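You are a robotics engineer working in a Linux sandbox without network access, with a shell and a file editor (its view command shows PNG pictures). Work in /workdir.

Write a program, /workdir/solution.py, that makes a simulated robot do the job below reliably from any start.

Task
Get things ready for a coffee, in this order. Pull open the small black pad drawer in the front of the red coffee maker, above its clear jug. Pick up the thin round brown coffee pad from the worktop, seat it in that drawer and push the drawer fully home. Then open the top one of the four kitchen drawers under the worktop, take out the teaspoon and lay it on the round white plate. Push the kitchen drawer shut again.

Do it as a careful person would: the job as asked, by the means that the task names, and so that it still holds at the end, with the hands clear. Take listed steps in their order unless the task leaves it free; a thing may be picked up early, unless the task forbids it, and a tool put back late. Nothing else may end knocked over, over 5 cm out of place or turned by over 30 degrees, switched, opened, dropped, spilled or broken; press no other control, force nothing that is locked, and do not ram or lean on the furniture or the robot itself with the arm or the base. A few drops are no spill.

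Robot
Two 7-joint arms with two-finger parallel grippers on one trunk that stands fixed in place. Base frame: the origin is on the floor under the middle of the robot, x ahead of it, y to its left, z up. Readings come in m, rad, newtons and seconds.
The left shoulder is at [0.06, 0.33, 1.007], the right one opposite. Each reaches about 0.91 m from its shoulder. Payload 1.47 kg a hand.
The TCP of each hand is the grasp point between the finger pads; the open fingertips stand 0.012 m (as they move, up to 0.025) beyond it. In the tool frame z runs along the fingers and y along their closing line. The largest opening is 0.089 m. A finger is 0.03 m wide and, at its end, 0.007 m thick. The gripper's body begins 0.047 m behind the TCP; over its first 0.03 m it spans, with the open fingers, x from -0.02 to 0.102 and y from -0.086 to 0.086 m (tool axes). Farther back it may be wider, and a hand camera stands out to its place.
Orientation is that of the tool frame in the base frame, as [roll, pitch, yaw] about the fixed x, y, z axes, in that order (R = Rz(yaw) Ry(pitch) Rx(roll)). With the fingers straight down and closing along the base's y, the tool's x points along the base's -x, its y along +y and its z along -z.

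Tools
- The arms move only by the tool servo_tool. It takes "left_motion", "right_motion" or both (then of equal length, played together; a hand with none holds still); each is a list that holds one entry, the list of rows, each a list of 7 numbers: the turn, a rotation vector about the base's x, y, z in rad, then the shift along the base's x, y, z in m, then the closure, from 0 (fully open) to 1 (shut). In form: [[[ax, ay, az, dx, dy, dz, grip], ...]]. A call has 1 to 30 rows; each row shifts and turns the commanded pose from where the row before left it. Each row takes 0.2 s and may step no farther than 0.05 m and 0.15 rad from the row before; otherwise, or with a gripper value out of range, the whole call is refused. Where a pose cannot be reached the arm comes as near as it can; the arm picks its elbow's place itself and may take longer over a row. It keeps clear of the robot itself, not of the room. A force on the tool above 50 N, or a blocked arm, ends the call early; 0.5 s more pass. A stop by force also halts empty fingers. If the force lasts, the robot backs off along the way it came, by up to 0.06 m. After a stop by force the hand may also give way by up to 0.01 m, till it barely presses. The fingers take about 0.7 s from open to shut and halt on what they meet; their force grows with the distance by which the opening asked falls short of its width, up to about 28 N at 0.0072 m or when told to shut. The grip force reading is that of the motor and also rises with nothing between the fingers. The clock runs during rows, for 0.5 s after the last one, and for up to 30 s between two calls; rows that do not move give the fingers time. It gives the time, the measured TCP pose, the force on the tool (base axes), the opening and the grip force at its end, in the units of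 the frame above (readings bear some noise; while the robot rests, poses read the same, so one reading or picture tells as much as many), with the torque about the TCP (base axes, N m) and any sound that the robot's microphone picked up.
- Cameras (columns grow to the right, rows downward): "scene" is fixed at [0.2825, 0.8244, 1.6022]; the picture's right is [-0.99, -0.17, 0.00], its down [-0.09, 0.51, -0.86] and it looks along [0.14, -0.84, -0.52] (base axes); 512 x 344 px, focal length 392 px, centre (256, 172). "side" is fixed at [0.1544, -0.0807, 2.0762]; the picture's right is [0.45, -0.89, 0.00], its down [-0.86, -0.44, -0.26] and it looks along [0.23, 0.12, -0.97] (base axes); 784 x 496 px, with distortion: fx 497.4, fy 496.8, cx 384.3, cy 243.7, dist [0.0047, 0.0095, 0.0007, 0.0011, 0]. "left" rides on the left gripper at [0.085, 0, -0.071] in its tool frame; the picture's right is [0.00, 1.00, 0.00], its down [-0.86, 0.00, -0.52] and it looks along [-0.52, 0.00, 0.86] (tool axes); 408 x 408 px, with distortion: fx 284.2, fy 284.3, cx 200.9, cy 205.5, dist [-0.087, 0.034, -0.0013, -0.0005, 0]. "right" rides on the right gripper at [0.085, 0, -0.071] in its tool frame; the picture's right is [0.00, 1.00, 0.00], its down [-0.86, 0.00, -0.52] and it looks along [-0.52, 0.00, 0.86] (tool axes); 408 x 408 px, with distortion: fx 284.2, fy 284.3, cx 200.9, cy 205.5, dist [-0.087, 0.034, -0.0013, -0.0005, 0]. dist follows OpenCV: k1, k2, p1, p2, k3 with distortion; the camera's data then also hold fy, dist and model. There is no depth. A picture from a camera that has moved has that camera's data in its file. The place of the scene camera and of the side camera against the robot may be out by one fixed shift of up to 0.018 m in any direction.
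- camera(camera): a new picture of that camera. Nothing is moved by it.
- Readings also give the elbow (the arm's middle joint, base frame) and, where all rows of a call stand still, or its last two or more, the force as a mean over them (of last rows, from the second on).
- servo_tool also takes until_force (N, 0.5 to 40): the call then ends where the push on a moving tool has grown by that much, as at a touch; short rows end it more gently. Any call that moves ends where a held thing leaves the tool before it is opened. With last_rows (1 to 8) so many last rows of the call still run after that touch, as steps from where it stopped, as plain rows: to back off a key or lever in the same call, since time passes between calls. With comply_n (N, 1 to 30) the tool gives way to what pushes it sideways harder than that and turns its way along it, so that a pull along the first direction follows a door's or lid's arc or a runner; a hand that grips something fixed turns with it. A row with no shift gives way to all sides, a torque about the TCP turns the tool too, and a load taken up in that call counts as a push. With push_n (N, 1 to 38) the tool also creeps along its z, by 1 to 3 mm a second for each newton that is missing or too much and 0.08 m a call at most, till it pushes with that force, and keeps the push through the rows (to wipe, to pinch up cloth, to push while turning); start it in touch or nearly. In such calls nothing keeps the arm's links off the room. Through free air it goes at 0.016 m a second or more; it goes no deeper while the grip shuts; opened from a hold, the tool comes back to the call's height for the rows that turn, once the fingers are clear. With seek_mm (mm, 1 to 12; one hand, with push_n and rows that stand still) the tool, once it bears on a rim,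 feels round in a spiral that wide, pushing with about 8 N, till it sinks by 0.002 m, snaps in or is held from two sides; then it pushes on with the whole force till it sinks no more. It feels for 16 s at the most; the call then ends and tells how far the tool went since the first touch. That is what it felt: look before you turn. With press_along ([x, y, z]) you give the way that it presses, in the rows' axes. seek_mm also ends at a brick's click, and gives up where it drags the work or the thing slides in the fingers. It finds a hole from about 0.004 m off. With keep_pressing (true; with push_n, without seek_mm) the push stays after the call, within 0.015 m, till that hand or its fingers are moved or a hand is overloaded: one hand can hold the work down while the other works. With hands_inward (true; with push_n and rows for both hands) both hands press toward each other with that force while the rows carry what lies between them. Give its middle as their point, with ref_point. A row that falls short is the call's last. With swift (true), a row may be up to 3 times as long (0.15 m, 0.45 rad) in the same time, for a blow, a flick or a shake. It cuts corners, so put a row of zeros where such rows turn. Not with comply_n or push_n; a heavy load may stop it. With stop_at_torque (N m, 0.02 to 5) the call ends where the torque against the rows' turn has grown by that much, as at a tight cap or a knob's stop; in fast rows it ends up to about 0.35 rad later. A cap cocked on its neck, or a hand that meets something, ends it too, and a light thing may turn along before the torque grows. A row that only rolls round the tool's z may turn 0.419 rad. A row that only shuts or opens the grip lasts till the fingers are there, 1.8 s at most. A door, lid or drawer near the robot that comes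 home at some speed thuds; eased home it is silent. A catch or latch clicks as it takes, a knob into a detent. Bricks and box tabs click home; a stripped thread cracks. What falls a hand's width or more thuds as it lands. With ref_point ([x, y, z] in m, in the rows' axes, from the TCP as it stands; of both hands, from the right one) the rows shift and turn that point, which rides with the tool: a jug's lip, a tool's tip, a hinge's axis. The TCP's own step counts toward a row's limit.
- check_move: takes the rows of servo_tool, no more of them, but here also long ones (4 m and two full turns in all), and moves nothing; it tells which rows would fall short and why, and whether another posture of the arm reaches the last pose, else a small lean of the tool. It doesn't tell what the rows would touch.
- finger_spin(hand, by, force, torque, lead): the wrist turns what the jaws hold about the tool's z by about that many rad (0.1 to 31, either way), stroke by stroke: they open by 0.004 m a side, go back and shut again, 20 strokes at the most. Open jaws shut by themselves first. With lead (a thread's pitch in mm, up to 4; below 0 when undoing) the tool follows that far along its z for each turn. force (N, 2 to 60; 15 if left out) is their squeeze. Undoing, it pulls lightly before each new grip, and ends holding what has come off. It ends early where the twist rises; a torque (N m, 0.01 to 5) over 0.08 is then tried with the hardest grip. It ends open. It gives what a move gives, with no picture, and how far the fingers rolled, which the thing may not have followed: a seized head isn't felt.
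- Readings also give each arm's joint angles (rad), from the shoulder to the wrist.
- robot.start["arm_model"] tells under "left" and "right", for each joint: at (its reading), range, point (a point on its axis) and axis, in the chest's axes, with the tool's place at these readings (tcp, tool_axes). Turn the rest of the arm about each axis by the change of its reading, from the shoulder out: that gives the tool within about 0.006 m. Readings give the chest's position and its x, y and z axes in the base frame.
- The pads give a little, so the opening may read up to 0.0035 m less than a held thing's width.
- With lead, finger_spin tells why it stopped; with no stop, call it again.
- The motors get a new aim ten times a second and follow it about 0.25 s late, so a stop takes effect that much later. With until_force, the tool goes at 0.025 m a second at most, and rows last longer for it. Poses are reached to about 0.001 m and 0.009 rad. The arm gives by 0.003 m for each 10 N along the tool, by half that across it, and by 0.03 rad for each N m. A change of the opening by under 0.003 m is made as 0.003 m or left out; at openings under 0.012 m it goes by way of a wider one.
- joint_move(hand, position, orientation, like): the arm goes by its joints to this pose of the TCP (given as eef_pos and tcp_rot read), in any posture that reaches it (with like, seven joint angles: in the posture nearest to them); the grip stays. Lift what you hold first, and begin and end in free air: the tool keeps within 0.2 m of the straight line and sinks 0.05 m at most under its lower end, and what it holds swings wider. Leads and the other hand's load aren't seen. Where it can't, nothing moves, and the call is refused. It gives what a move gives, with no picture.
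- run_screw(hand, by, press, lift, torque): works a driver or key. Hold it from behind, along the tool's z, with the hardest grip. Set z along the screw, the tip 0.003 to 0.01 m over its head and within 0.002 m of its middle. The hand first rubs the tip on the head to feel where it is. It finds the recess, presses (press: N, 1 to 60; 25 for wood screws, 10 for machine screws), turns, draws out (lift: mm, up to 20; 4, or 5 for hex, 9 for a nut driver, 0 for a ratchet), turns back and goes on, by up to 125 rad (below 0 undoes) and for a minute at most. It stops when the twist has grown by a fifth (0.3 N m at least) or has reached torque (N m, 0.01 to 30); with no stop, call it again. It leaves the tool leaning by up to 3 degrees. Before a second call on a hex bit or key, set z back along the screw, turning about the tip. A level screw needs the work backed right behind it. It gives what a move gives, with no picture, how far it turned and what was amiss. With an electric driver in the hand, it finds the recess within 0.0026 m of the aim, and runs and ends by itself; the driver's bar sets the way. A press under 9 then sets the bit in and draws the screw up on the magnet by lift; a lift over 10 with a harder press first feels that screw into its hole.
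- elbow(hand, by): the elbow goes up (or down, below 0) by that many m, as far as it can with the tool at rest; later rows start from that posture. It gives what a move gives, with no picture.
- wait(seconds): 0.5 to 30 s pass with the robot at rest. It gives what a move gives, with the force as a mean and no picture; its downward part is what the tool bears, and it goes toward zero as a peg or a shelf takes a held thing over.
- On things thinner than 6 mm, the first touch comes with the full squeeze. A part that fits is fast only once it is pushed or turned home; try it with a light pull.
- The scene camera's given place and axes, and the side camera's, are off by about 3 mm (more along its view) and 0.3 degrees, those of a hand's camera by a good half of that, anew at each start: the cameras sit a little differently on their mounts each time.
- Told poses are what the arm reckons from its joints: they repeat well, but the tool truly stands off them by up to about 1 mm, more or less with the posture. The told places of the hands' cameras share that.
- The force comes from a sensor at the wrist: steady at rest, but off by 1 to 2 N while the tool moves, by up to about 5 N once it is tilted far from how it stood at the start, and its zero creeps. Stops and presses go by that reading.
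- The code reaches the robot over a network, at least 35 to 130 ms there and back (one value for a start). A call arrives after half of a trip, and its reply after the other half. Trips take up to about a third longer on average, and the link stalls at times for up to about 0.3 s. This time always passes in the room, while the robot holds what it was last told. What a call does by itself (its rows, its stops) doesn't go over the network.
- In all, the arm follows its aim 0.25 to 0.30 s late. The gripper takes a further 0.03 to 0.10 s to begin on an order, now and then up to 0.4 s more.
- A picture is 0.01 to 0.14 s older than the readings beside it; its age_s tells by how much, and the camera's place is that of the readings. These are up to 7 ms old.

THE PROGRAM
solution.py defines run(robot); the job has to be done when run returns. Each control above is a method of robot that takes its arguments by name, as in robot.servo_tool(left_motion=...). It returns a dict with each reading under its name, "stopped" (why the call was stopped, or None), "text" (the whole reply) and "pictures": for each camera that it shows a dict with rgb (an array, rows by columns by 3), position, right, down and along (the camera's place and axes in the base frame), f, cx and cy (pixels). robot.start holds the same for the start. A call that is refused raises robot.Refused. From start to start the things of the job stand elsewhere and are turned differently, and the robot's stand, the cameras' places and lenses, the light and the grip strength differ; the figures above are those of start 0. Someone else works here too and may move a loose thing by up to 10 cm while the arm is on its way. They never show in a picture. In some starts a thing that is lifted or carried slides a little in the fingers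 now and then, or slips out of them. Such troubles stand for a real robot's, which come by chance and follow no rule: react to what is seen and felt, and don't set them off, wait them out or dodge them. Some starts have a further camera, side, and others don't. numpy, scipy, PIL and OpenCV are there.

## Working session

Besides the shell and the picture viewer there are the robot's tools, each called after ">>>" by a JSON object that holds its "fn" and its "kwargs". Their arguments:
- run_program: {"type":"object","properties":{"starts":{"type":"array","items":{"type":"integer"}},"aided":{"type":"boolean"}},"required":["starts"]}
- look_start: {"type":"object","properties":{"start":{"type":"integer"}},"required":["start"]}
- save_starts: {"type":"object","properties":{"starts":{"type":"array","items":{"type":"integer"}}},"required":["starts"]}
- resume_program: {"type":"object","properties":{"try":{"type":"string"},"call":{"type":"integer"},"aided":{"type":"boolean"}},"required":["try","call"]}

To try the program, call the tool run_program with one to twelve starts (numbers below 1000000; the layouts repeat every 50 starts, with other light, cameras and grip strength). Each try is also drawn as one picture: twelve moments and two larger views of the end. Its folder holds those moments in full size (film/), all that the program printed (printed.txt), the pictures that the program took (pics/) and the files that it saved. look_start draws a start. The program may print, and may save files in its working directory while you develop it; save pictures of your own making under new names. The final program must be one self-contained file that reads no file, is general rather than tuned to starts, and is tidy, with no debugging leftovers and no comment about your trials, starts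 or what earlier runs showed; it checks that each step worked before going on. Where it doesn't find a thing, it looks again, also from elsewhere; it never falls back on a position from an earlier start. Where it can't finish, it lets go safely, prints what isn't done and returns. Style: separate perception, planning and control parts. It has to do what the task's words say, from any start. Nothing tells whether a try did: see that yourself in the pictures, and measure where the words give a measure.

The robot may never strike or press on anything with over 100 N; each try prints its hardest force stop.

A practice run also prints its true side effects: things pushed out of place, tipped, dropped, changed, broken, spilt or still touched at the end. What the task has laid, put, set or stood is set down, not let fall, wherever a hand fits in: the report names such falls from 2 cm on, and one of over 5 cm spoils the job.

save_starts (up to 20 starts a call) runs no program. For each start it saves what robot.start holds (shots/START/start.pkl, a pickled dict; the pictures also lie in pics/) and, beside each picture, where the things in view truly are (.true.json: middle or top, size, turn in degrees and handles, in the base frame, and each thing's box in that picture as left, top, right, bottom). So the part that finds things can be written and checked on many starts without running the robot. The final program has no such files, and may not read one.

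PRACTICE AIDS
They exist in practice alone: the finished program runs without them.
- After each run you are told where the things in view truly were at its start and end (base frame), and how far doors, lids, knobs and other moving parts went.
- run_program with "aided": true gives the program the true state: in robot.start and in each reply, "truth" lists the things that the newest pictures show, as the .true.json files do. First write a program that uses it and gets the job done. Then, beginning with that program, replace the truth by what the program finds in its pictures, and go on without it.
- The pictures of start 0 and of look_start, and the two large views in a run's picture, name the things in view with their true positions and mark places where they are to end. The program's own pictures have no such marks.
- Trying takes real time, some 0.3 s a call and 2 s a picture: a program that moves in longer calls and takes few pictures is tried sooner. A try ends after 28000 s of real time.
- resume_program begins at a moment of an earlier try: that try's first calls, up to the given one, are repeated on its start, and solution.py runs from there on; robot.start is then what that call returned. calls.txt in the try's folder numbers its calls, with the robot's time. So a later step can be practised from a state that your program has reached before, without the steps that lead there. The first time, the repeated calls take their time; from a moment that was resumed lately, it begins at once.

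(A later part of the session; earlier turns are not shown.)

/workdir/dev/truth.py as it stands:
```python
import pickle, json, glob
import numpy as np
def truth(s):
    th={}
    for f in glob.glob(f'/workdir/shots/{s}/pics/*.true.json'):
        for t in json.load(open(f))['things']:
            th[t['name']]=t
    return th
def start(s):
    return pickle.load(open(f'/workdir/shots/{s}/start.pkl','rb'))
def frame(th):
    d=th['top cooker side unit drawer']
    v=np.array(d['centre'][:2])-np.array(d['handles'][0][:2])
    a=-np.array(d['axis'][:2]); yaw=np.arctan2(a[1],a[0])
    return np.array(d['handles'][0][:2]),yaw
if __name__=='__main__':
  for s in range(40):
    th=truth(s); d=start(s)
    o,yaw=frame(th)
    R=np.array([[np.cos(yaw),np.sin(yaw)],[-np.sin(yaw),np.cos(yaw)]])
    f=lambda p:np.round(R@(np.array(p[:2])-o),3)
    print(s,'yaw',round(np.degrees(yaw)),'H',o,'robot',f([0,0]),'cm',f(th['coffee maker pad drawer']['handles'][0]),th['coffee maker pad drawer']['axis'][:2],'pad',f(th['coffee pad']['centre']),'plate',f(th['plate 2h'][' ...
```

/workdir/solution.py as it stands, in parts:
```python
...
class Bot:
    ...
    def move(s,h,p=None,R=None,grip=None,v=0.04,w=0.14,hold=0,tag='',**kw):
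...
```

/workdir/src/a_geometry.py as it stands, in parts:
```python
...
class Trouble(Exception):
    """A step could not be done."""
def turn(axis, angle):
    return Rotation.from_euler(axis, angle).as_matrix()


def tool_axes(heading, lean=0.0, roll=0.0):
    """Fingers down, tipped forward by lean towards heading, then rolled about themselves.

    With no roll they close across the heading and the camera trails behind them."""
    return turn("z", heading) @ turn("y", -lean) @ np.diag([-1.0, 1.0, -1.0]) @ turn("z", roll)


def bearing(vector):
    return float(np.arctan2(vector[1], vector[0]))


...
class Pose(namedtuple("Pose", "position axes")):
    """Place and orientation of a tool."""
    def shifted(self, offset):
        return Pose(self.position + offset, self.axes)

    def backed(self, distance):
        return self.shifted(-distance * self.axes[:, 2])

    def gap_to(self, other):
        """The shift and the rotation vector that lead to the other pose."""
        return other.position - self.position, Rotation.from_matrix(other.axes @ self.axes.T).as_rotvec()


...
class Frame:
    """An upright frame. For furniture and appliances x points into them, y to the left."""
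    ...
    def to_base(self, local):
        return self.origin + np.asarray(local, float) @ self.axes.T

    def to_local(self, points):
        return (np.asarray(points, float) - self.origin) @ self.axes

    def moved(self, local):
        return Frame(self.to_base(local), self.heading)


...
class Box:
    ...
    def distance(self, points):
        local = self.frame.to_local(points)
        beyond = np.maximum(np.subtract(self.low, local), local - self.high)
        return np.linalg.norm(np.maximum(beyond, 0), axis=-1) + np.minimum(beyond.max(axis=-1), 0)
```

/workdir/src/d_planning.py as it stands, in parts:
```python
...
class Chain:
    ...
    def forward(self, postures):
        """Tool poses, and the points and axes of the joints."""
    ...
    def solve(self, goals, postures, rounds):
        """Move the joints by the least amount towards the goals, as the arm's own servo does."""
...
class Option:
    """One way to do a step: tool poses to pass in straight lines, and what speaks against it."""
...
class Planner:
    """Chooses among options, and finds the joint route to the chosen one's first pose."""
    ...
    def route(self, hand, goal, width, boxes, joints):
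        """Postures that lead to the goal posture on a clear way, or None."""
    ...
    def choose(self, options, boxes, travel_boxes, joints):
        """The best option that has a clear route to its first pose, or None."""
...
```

```bash
cd /workdir/src && cat > e_control.py <<'EOF'
# ======================================================================================
# Control: moving the arms and reading the sensors
# ======================================================================================

class Arms:
    """The robot's controls, in terms of poses."""
    FAST, SLOW, CREEP = 0.035, 0.012, 0.002  # length of a row

    def __init__(self, robot, chains):
        self.robot, self.chains, self.readings = robot, chains, robot.start
        self.closure = {hand: float(np.clip(1 - self.width(hand) / FULL_OPENING, 0, 1)) for hand in HANDS}

    def pose(self, hand):
        return Pose(np.array(self.readings[hand + "_eef_pos"]),
                    Rotation.from_euler("xyz", self.readings[hand + "_tcp_rot"]).as_matrix())

    def joints(self):
        return {hand: np.array(self.readings[hand + "_joint angles"]) for hand in HANDS}

    def width(self, hand):
        return self.readings[hand + "_width"]

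    def force(self, hand):
        return np.array(self.readings[hand + "_ft_force"])

    def picture(self, camera):
        return self.robot.camera(camera=camera)["pictures"][camera]

    def play(self, hand, rows, **limits):
        """Play rows of (turn, shift); tells whether all of them ran."""
        rows = [[*map(float, twist), *map(float, shift), self.closure[hand]] for twist, shift in rows]
        for first in range(0, len(rows), 30):
            self.readings = self.robot.servo_tool(**{hand + "_motion": [rows[first:first + 30]]}, **limits)
            if self.readings["stopped"]:
                return False
        return True

    def line(self, hand, *poses, step=FAST, **limits):
        """Move through the poses in straight lines; tells whether nothing stopped the move."""
        rows, here = [], self.pose(hand)
        for pose in poses:
            shift, twist = here.gap_to(pose)
            count = 1 + int(max(np.linalg.norm(shift) / step, np.linalg.norm(twist) / 0.12))
            rows += [(twist / count, shift / count)] * count
            here = pose
        return self.play(hand, rows, **limits)

    def go(self, hand, *poses, step=FAST):
        """Move through free air, and make sure of arriving."""
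        for leg in (poses, poses[-1:], poses[-1:]):
            if not self.line(hand, *leg, step=step):
                raise Trouble(f"the {hand} arm was stopped: {self.readings['stopped']}")
            shift, twist = self.pose(hand).gap_to(poses[-1])
            if np.linalg.norm(shift) < 0.003 and np.linalg.norm(twist) < 0.03:
                return
        if np.linalg.norm(shift) > 0.01 or np.linalg.norm(twist) > 0.08:
            raise Trouble(f"the {hand} arm fell short of its aim")

    def feel(self, hand, offset, force, step=CREEP):
        """Shift the tool until it meets that force; tells whether it did."""
        return not self.line(hand, self.pose(hand).shifted(offset), step=step, until_force=force)

    def set_width(self, hand, width):
        """Open or shut the fingers; gives the opening they came to."""
        self.closure[hand] = float(np.clip(1 - width / FULL_OPENING, 0, 1))
        self.play(hand, [(np.zeros(3), np.zeros(3))])
        return self.width(hand)

    def travel(self, hand, route):
        """Follow a route of postures in short stages, so that the arm keeps to it."""
        for goal in route:
            start = self.joints()[hand]
            stages = 1 + int(np.max(np.abs(goal - start) * [1, 1, 1, 1, 0.8, 0.8, 0.4]) / 0.8)
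            for posture in np.linspace(start, goal, stages + 1)[1:]:
                tool = self.chains[hand].forward(posture)[0]
                try:
                    self.readings = self.robot.joint_move(
                        hand=hand, position=tool.position.tolist(), like=posture.tolist(),
                        orientation=Rotation.from_matrix(tool.axes).as_euler("xyz").tolist())
                except self.robot.Refused as refusal:
                    raise Trouble(f"the {hand} arm refused its route: {refusal}") from refusal
                if self.readings["stopped"] or np.abs(self.joints()[hand] - posture).max() > 0.4:
                    raise Trouble(f"the {hand} arm left its route")


EOF
cat > /workdir/dev/scene0.py <<'EOF'
@dataclass
class Scene:
    kitchen: Frame = None
    maker: Frame = None
    handle: Frame = None
    drawer_out: float = 0.0

    def boxes(self, travel=False):
        k = self.kitchen
        boxes = [Box(k, (0, -3, -WORKTOP_THICKNESS), (1, 3, LOW_THINGS if travel else 0), not travel),
                 Box(k, (APPLIANCE_SETBACK, -3, 0), (1, 3, APPLIANCE_HEIGHT)),
                 Box(k, (CUPBOARD_SETBACK, -3, CUPBOARD_HEIGHT), (1, 3, 2))]
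        if travel: boxes.append(Box(k, (-0.015, -3, -1), (1, 3, 0)))
        if self.drawer_out<0.02:
            boxes.append(Box(k, (UNIT_SETBACK, -3, -1), (1, 3, 0), not travel))
        else:
            h=self.handle.moved((-self.drawer_out,0,0))
            boxes.append(Box(h,(-0.01,-FRONT_HALF_WIDTH,-FRONT_TOP),(1,FRONT_HALF_WIDTH,FRONT_TOP)))
        return boxes

def camera_pose(mount, eye, target, up_hint):
    z=(target-eye)/np.linalg.norm(target-eye); x=np.cross(up_hint,z); x/=np.linalg.norm(x); y=np.cross(z,x)
    axes=np.c_[x,y,z]@mount.axes.T
    return Pose(eye-axes@mount.position,axes)

class Dev:
    def __init__(s,robot):
        s.robot=robot; s.planner=Planner(robot.start); s.arms=Arms(robot,s.planner.chains); s.scene=Scene()
        t=s.truth={x['name']:x for x in robot.start['truth']}
        d=t['top cooker side unit drawer']; yaw=bearing(-np.array(d['axis']))
        s.scene.handle=Frame(np.array(d['handles'][0]),yaw)
        s.scene.kitchen=s.scene.handle.moved((0.002,0,0.114))
        s.scene.maker=Frame(np.array(t['coffee maker pad drawer']['handles'][0]),yaw).moved((0.073,0,-0.185))
        p=robot.start['pictures']['left']; tool=s.arms.pose('left')
        s.mount=Pose(tool.axes.T@(p['position']-tool.position),tool.axes.T@np.c_[p['right'],p['down'],p['along']])
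        s.n=0
    def show(s,h,tag):
        l=s.arms.readings
        print(tag,h,'t',l['t'],'p',l[h+'_eef_pos'],'F',l[h+'_ft_force'],'w',l[h+'_width'],'q',np.round(l[h+'_joint angles'],2),'stop',l['stopped'])
    def start(s,options,boxes,tag):
        plan=s.planner.choose(options,boxes,s.scene.boxes(True),s.arms.joints())
        if plan is None: raise Trouble('no plan '+tag)
        o=plan.option
        print('PLAN',tag,o.hand,o.notes,len(plan.route),np.round(plan.route[-1],2))
        s.arms.travel(o.hand,plan.route); s.show(o.hand,tag)
        return o
    def park(s,hand):
        sh=s.planner.chains[hand].shoulder; side=np.sign(sh[1])
        os=[Option(hand,[Pose(sh+turn('z',side*rad(a))@[0.3,0,0.26],tool_axes(side*rad(a)+r))],FULL_OPENING,abs(a-70)/40,dict(a=a)) for a in (50,70,90) for r in rad([-90,0,90])]
        s.start(os,s.scene.boxes(True),'park')
    def look(s,name,target,eyes,hands=HANDS):
        os=[Option(h,[camera_pose(s.mount,e,target,turn('z',s.scene.kitchen.heading+rad(r))@[1,0,0.5])],FULL_OPENING,abs(r)/60,dict(r=r)) for h in hands for e in eyes for r in (-60,-30,0,30,60)]
        o=s.start(os,s.scene.boxes(True),'look '+name); s.pic(o.hand,name); return o.hand
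    def pic(s,cam,name):
        import pickle
        rep=s.robot.camera(camera=cam)
        for x in rep.get('truth',[]): s.truth[x['name']]=x
        s.n+=1
        if 'rgb' in rep['pictures'][cam]: pickle.dump((rep['pictures'][cam],rep.get('truth'),{k:v for k,v in s.arms.readings.items() if k not in('pictures','arm_model','text')},cam),open('%02d_%s.pkl'%(s.n,name),'wb'))

def handle_options(scene,start,end):
    os=[]
    for hand,lean,roll,swing,along in product(HANDS,(55,65,75),(90,-90),(-40,-20,0,20,40),(-0.03,0.03)):
        axes=tool_axes(scene.handle.heading,rad(lean),rad(roll))@turn('y',rad(swing))
        a,b=(Pose(scene.handle.to_base((-out,along,0)),axes).backed(0.004) for out in (start,end))
        os.append(Option(hand,[a.backed(0.07),a,b,b.backed(0.06)],0.04,abs(swing)/60,dict(lean=lean,roll=roll,swing=swing,along=along)))
    return os
def rim_options(scene,start,end):
    os=[]
    for hand,lean,roll,along in product(HANDS,(-20,0,20),(0,180),(-0.18,-0.12,-0.06,0,0.06,0.12,0.18)):
        axes=tool_axes(scene.handle.heading+rad(90),rad(lean),rad(roll))
        a,b=(Pose(scene.handle.to_base(((FRONT_FACE+FRONT_BACK)/2-out,along,FRONT_TOP+0.004)),axes) for out in (start,end))
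        os.append(Option(hand,[a.shifted(0.08*UP),a,b,b.shifted(0.08*UP)],0.05,abs(lean)/40+3*abs(along),dict(lean=lean,roll=roll,along=along)))
    return os
def widest(scene):
    best=0
    for out in np.arange(0.05,0.42,0.005):
        front=scene.handle.to_base(np.c_[np.full(51,FRONT_FACE-out),np.linspace(-FRONT_HALF_WIDTH,FRONT_HALF_WIDTH,51),np.full(51,-0.06)])
        if STAND[0].distance(front).min()<0.012: break
        best=out
    return best
EOF
cat > /workdir/dev/e4.py <<'EOF'
def run(robot):
    s=Dev(robot); A=s.arms; sc=s.scene
    s.park('left'); s.park('right')
    o=s.start(handle_options(sc,0,0.12),sc.boxes(),'handle'); h=o.hand
    A.set_width(h,0.04); A.go(h,o.poses[0]); A.line(h,o.poses[1],step=0.012); s.show(h,'at')
    A.set_width(h,0); s.show(h,'grip')
    for x in (0.004,0.01,0.03,0.12):
        A.line(h,o.poses[1].shifted(-x*sc.handle.inward),step=0.012); s.show(h,'pull')
    A.set_width(h,0.04); A.go(h,o.poses[3]); sc.drawer_out=0.12
    d=widest(sc); print('widest',d)
    b=sc.boxes(True); sc.drawer_out=0; boxes=sc.boxes(); sc.drawer_out=0.12
    plan=s.planner.choose(rim_options(sc,0.12,d),boxes,b,A.joints())
    if plan.option.hand!=h: s.park(h)
    o=s.start(rim_options(sc,0.12,d),boxes,'rim'); h=o.hand
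    A.set_width(h,0.05); A.go(h,o.poses[0]); s.pic(h,'rim'); print(s.truth['top cooker side unit drawer'].get('now')); A.feel(h,o.poses[1].position-o.poses[0].position,10,0.005); s.show(h,'at')
    A.set_width(h,0); s.show(h,'grip')
    A.line(h,A.pose(h).shifted(o.poses[2].position-o.poses[1].position),step=0.012); s.show(h,'pull')
    A.set_width(h,0.05); A.go(h,o.poses[3]); sc.drawer_out=d; A.set_width(h,0.089)
    for y in (-0.1,0.1):
        s.look('drawer',sc.handle.to_base((0.25-d,y,TRAY_FLOOR)),[sc.handle.to_base((x-d,y+dy,0.3)) for x in (0.06,0.1) for dy in (-.05,0,0.05)],[h])
    print('DRAWER',s.truth['top cooker side unit drawer'])
    t=s.truth.get('teaspoon')
    if t: print('SPOON',np.round(sc.handle.to_local(t['centre'])+[s.truth['top cooker side unit drawer']['now'],0,0],3),t['yaw']-np.degrees(sc.handle.heading),t['size'],'out',d)
EOF
cat > /workdir/dev/fake.py <<'EOF'
"""Kinematic stand-in for the robot, to try plans offline."""
import sys; sys.path.insert(0,'/workdir/dev')
import truth as TR, numpy as np
from scipy.spatial.transform import Rotation
class Fake:
    class Refused(Exception): pass
    def __init__(s,n,ns):
        s.start=TR.start(n); s.start['truth']=list(TR.truth(n).values()); s.ns=ns
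        s.ch={h:ns['Chain'](s.start,h) for h in ('left','right')}; s.rd=dict(s.start)
    def set(s,h,q):
        t=s.ch[h].forward(q)[0]; s.rd=dict(s.rd); s.rd[h+'_joint angles']=list(q); s.rd[h+'_eef_pos']=[round(float(x),4) for x in t.position]
        s.rd[h+'_tcp_rot']=list(Rotation.from_matrix(t.axes).as_euler('xyz')); return s.rd
    def joint_move(s,hand,position,orientation,like): return s.set(hand,np.array(like))
    def camera(s,camera): return dict(pictures={camera:{}},truth=[])
    def servo_tool(s,**kw):
        for h in s.ch:
            if h+'_motion' in kw:
                q=np.array(s.rd[h+'_joint angles']); t=s.ch[h].forward(q)[0]; p,R=t
                for row in kw[h+'_motion'][0]:
                    p=p+row[3:6]; R=Rotation.from_rotvec(row[:3]).as_matrix()@R
                    q=s.ch[h].solve(s.ns['Pose'](p[None],R[None]),q[None],4)[0][0]
                s.set(h,q); s.rd[h+'_width']=0.089*(1-row[6])
        return s.rd
if __name__=='__main__':
    import time,types
    m=types.ModuleType('sol'); sys.modules['sol']=m; ns=m.__dict__; exec(open('/workdir/solution.py').read(),ns)
    for n in map(int,sys.argv[1:]):
        print('=== start',n); t=time.time()
        try: ns['run'](Fake(n,ns))
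        except ns['Trouble'] as e: print('TROUBLE',e)
        print('TIME',round(time.time()-t,1))
EOF
cd /workdir; cat src/a_* src/b_* src/d_* src/e_* dev/scene0.py dev/e4.py > solution.py; python3 dev/fake.py 0 1 3 5 14 23 33 35 32 9 | grep -E 'PLAN|===|TROUBLE|TIME|widest'
```

```text
=== start 0
PLAN park left {'a': 70} 1 [ 0.3  -0.69 -0.68  1.45 -0.52  2.2  -2.5 ]
PLAN park right {'a': 70} 1 [ 0.5  -0.8  -0.67  1.43 -0.62  2.29 -2.36]
PLAN handle right {'lean': 75, 'roll': -90, 'swing': 0, 'along': 0.03} 2 [ 1.32  0.72 -0.01  1.87 -1.65  1.21 -2.14]
widest 0.33499999999999985
PLAN rim right {'lean': 0, 'roll': 180, 'along': 0} 2 [ 0.96  0.39 -0.02  1.58  0.01  1.18 -0.63]
PLAN look drawer right {'r': 0} 1 [ 1.05  0.06  0.03  1.79 -0.03  1.41 -2.  ]
PLAN look drawer right {'r': 0} 1 [ 1.09  0.29  0.07  1.54  0.06  1.23 -2.07]
TIME 3.7
=== start 1
PLAN park left {'a': 70} 1 [ 0.3  -0.69 -0.68  1.45 -0.52  2.19 -2.5 ]
PLAN park right {'a': 70} 1 [-0.83 -0.38 -0.24  1.5  -0.1   2.01  1.69]
PLAN handle right {'lean': 75, 'roll': 90, 'swing': 0, 'along': 0.03} 2 [ 1.19  0.53 -0.18  2.23 -1.21  1.34  1.16]
widest 0.2049999999999999
PLAN rim right {'lean': 0, 'roll': 180, 'along': 0} 2 [ 0.75 -0.21 -0.26  2.3  -0.06  1.04 -0.26]
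PLAN look drawer right {'r': 0} 1 [ 0.78 -0.36 -0.34  2.19 -0.12  1.41 -1.8 ]
PLAN look drawer right {'r': 0} 1 [ 0.83 -0.12 -0.36  2.02  0.03  1.13 -1.95]
TIME 3.3
=== start 3
PLAN park left {'a': 70} 1 [ 0.3  -0.69 -0.68  1.45 -0.52  2.2  -2.5 ]
PLAN park right {'a': 70} 1 [ 0.52 -0.81 -0.66  1.42 -0.64  2.3  -2.35]
PLAN handle left {'lean': 75, 'roll': 90, 'swing': 0, 'along': 0.03} 2 [ 0.97  0.67  0.14  1.97 -1.23  1.56 -2.03]
widest 0.2699999999999999
PLAN rim left {'lean': 0, 'roll': 0, 'along': 0} 2 [ 0.64  0.13  0.    1.93 -0.    1.08 -0.14]
PLAN look drawer left {'r': 0} 1 [ 0.75  0.19 -0.03  1.67  0.05  1.17 -1.7 ]
PLAN look drawer left {'r': 0} 1 [ 0.76 -0.05 -0.04  1.92  0.02  1.39 -1.58]
TIME 3.6
=== start 5
PLAN park left {'a': 70} 1 [ 0.3  -0.69 -0.68  1.45 -0.52  2.2  -2.5 ]
PLAN park right {'a': 70} 1 [-0.75 -0.39 -0.29  1.5  -0.12  2.01  1.72]
PLAN handle right {'lean': 75, 'roll': 90, 'swing': -20, 'along': -0.03} 2 [ 1.16  0.73  0.28  1.91 -1.4   1.6   0.99]
widest 0.28499999999999986
PLAN rim right {'lean': 0, 'roll': 180, 'along': 0} 2 [ 1.04  0.15 -0.07  1.9   0.01  1.09 -0.61]
PLAN look drawer right {'r': 0} 1 [ 1.17 -0.09 -0.14  1.95 -0.04  1.39 -2.04]
PLAN look drawer right {'r': 0} 1 [ 1.11  0.13 -0.01  1.75  0.09  1.18 -2.13]
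TIME 3.9
=== start 14
PLAN park left {'a': 70} 1 [ 0.55 -0.82 -0.66  1.42 -0.65  2.31 -2.33]
PLAN park right {'a': 70} 1 [ 0.52 -0.81 -0.66  1.42 -0.64  2.3  -2.35]
PLAN handle right {'lean': 65, 'roll': -90, 'swing': 0, 'along': -0.03} 2 [ 1.32  0.57  0.02  1.98 -1.5   1.1  -2.23]
widest 0.28499999999999986
PLAN rim right {'lean': 0, 'roll': 180, 'along': 0} 2 [ 1.09  0.44 -0.03  1.49  0.01  1.21 -0.51]
PLAN look drawer right {'r': 0} 2 [ 1.07  0.22  0.07  1.59 -0.03  1.45 -1.95]
PLAN look drawer right {'r': 0} 1 [ 1.13  0.47  0.06  1.28  0.05  1.3  -2.03]
TIME 3.0
=== start 23
PLAN park left {'a': 70} 1 [ 0.3  -0.69 -0.68  1.45 -0.52  2.2  -2.5 ]
PLAN park right {'a': 70} 1 [ 0.5  -0.8  -0.67  1.43 -0.62  2.29 -2.36]
PLAN handle right {'lean': 75, 'roll': -90, 'swing': 0, 'along': 0.03} 2 [ 1.16  1.   -0.13  1.38 -1.67  0.97 -2.35]
widest 0.4149999999999998
PLAN rim right {'lean': 0, 'roll': 180, 'along': -0.06} 2 [ 0.77  0.8  -0.01  0.93  0.01  1.42 -0.82]
PLAN look drawer right {'r': 0} 1 [ 0.99  0.14 -0.04  1.71  0.03  1.31 -2.2 ]
PLAN look drawer right {'r': 0} 1 [ 1.06  0.61  0.02  1.06  0.07  1.39 -2.13]
TIME 2.9
=== start 33
PLAN park left {'a': 70} 1 [ 0.3  -0.69 -0.68  1.45 -0.52  2.2  -2.5 ]
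PLAN park right {'a': 70} 1 [ 0.55 -0.82 -0.66  1.42 -0.65  2.31 -2.33]
PLAN handle right {'lean': 75, 'roll': -90, 'swing': -20, 'along': 0.03} 2 [ 1.27  0.88 -0.27  1.6  -2.08  0.74 -1.95]
widest 0.4149999999999998
PLAN rim right {'lean': 0, 'roll': 180, 'along': -0.06} 2 [ 0.88  0.81 -0.04  0.9   0.03  1.43 -0.72]
PLAN look drawer right {'r': 0} 1 [ 1.05  0.2   0.03  1.63  0.02  1.32 -2.06]
PLAN look drawer right {'r': 0} 1 [ 1.14  0.76  0.08  0.8   0.01  1.48 -2.01]
TIME 3.6
=== start 35
PLAN park left {'a': 70} 1 [ 0.3  -0.69 -0.68  1.45 -0.52  2.2  -2.5 ]
PLAN park right {'a': 70} 1 [-1.3  -0.36  0.05  1.5   0.02  2.    1.55]
PLAN handle right {'lean': 75, 'roll': 90, 'swing': 0, 'along': 0.03} 2 [ 0.71  0.61  0.45  2.15 -1.29  1.68  1.24]
widest 0.15499999999999997
PLAN rim right {'lean': 0, 'roll': 180, 'along': 0} 2 [ 0.6  -0.25  0.    2.34  0.    1.04 -0.19]
PLAN look drawer right {'r': 0} 2 [ 0.28 -0.34  0.09  2.2   0.01  1.4  -1.93]
PLAN look drawer right {'r': 0} 1 [ 0.35 -0.11  0.1   2.02  0.09  1.13 -2.  ]
TIME 2.9
=== start 32
PLAN park left {'a': 70} 1 [ 0.3  -0.69 -0.68  1.45 -0.52  2.2  -2.5 ]
PLAN park right {'a': 70} 1 [-0.83 -0.38 -0.24  1.5  -0.1   2.01  1.69]
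PLAN handle right {'lean': 75, 'roll': 90, 'swing': 0, 'along': 0.03} 2 [ 1.17  0.44 -0.13  2.39 -1.22  1.35  1.25]
widest 0.15499999999999997
PLAN rim right {'lean': 0, 'roll': 180, 'along': 0.06} 2 [ 0.69 -0.18 -0.19  2.27 -0.04  1.04 -0.27]
PLAN look drawer right {'r': 0} 2 [ 0.65 -0.44 -0.37  2.25 -0.18  1.42 -1.94]
PLAN look drawer right {'r': 0} 1 [ 0.52 -0.2  -0.2   2.11  0.04  1.14 -2.11]
TIME 2.9
=== start 9
PLAN park left {'a': 70} 1 [ 0.3  -0.69 -0.68  1.45 -0.52  2.2  -2.5 ]
PLAN park right {'a': 70} 1 [ 0.5  -0.8  -0.67  1.43 -0.62  2.29 -2.36]
PLAN handle right {'lean': 75, 'roll': -90, 'swing': 0, 'along': 0.03} 2 [ 1.21  0.66 -0.05  1.99 -1.78  1.13 -2.07]
widest 0.38499999999999984
PLAN rim right {'lean': 0, 'roll': 180, 'along': 0} 2 [ 1.12  0.38 -0.35  1.61  0.14  1.17 -0.83]
PLAN look drawer right {'r': 0} 1 [ 1.45 -0.1  -0.4   1.96 -0.07  1.39 -2.02]
PLAN look drawer right {'r': 0} 1 [ 1.48  0.13 -0.4   1.75  0.15  1.18 -2.17]
TIME 3.1
```

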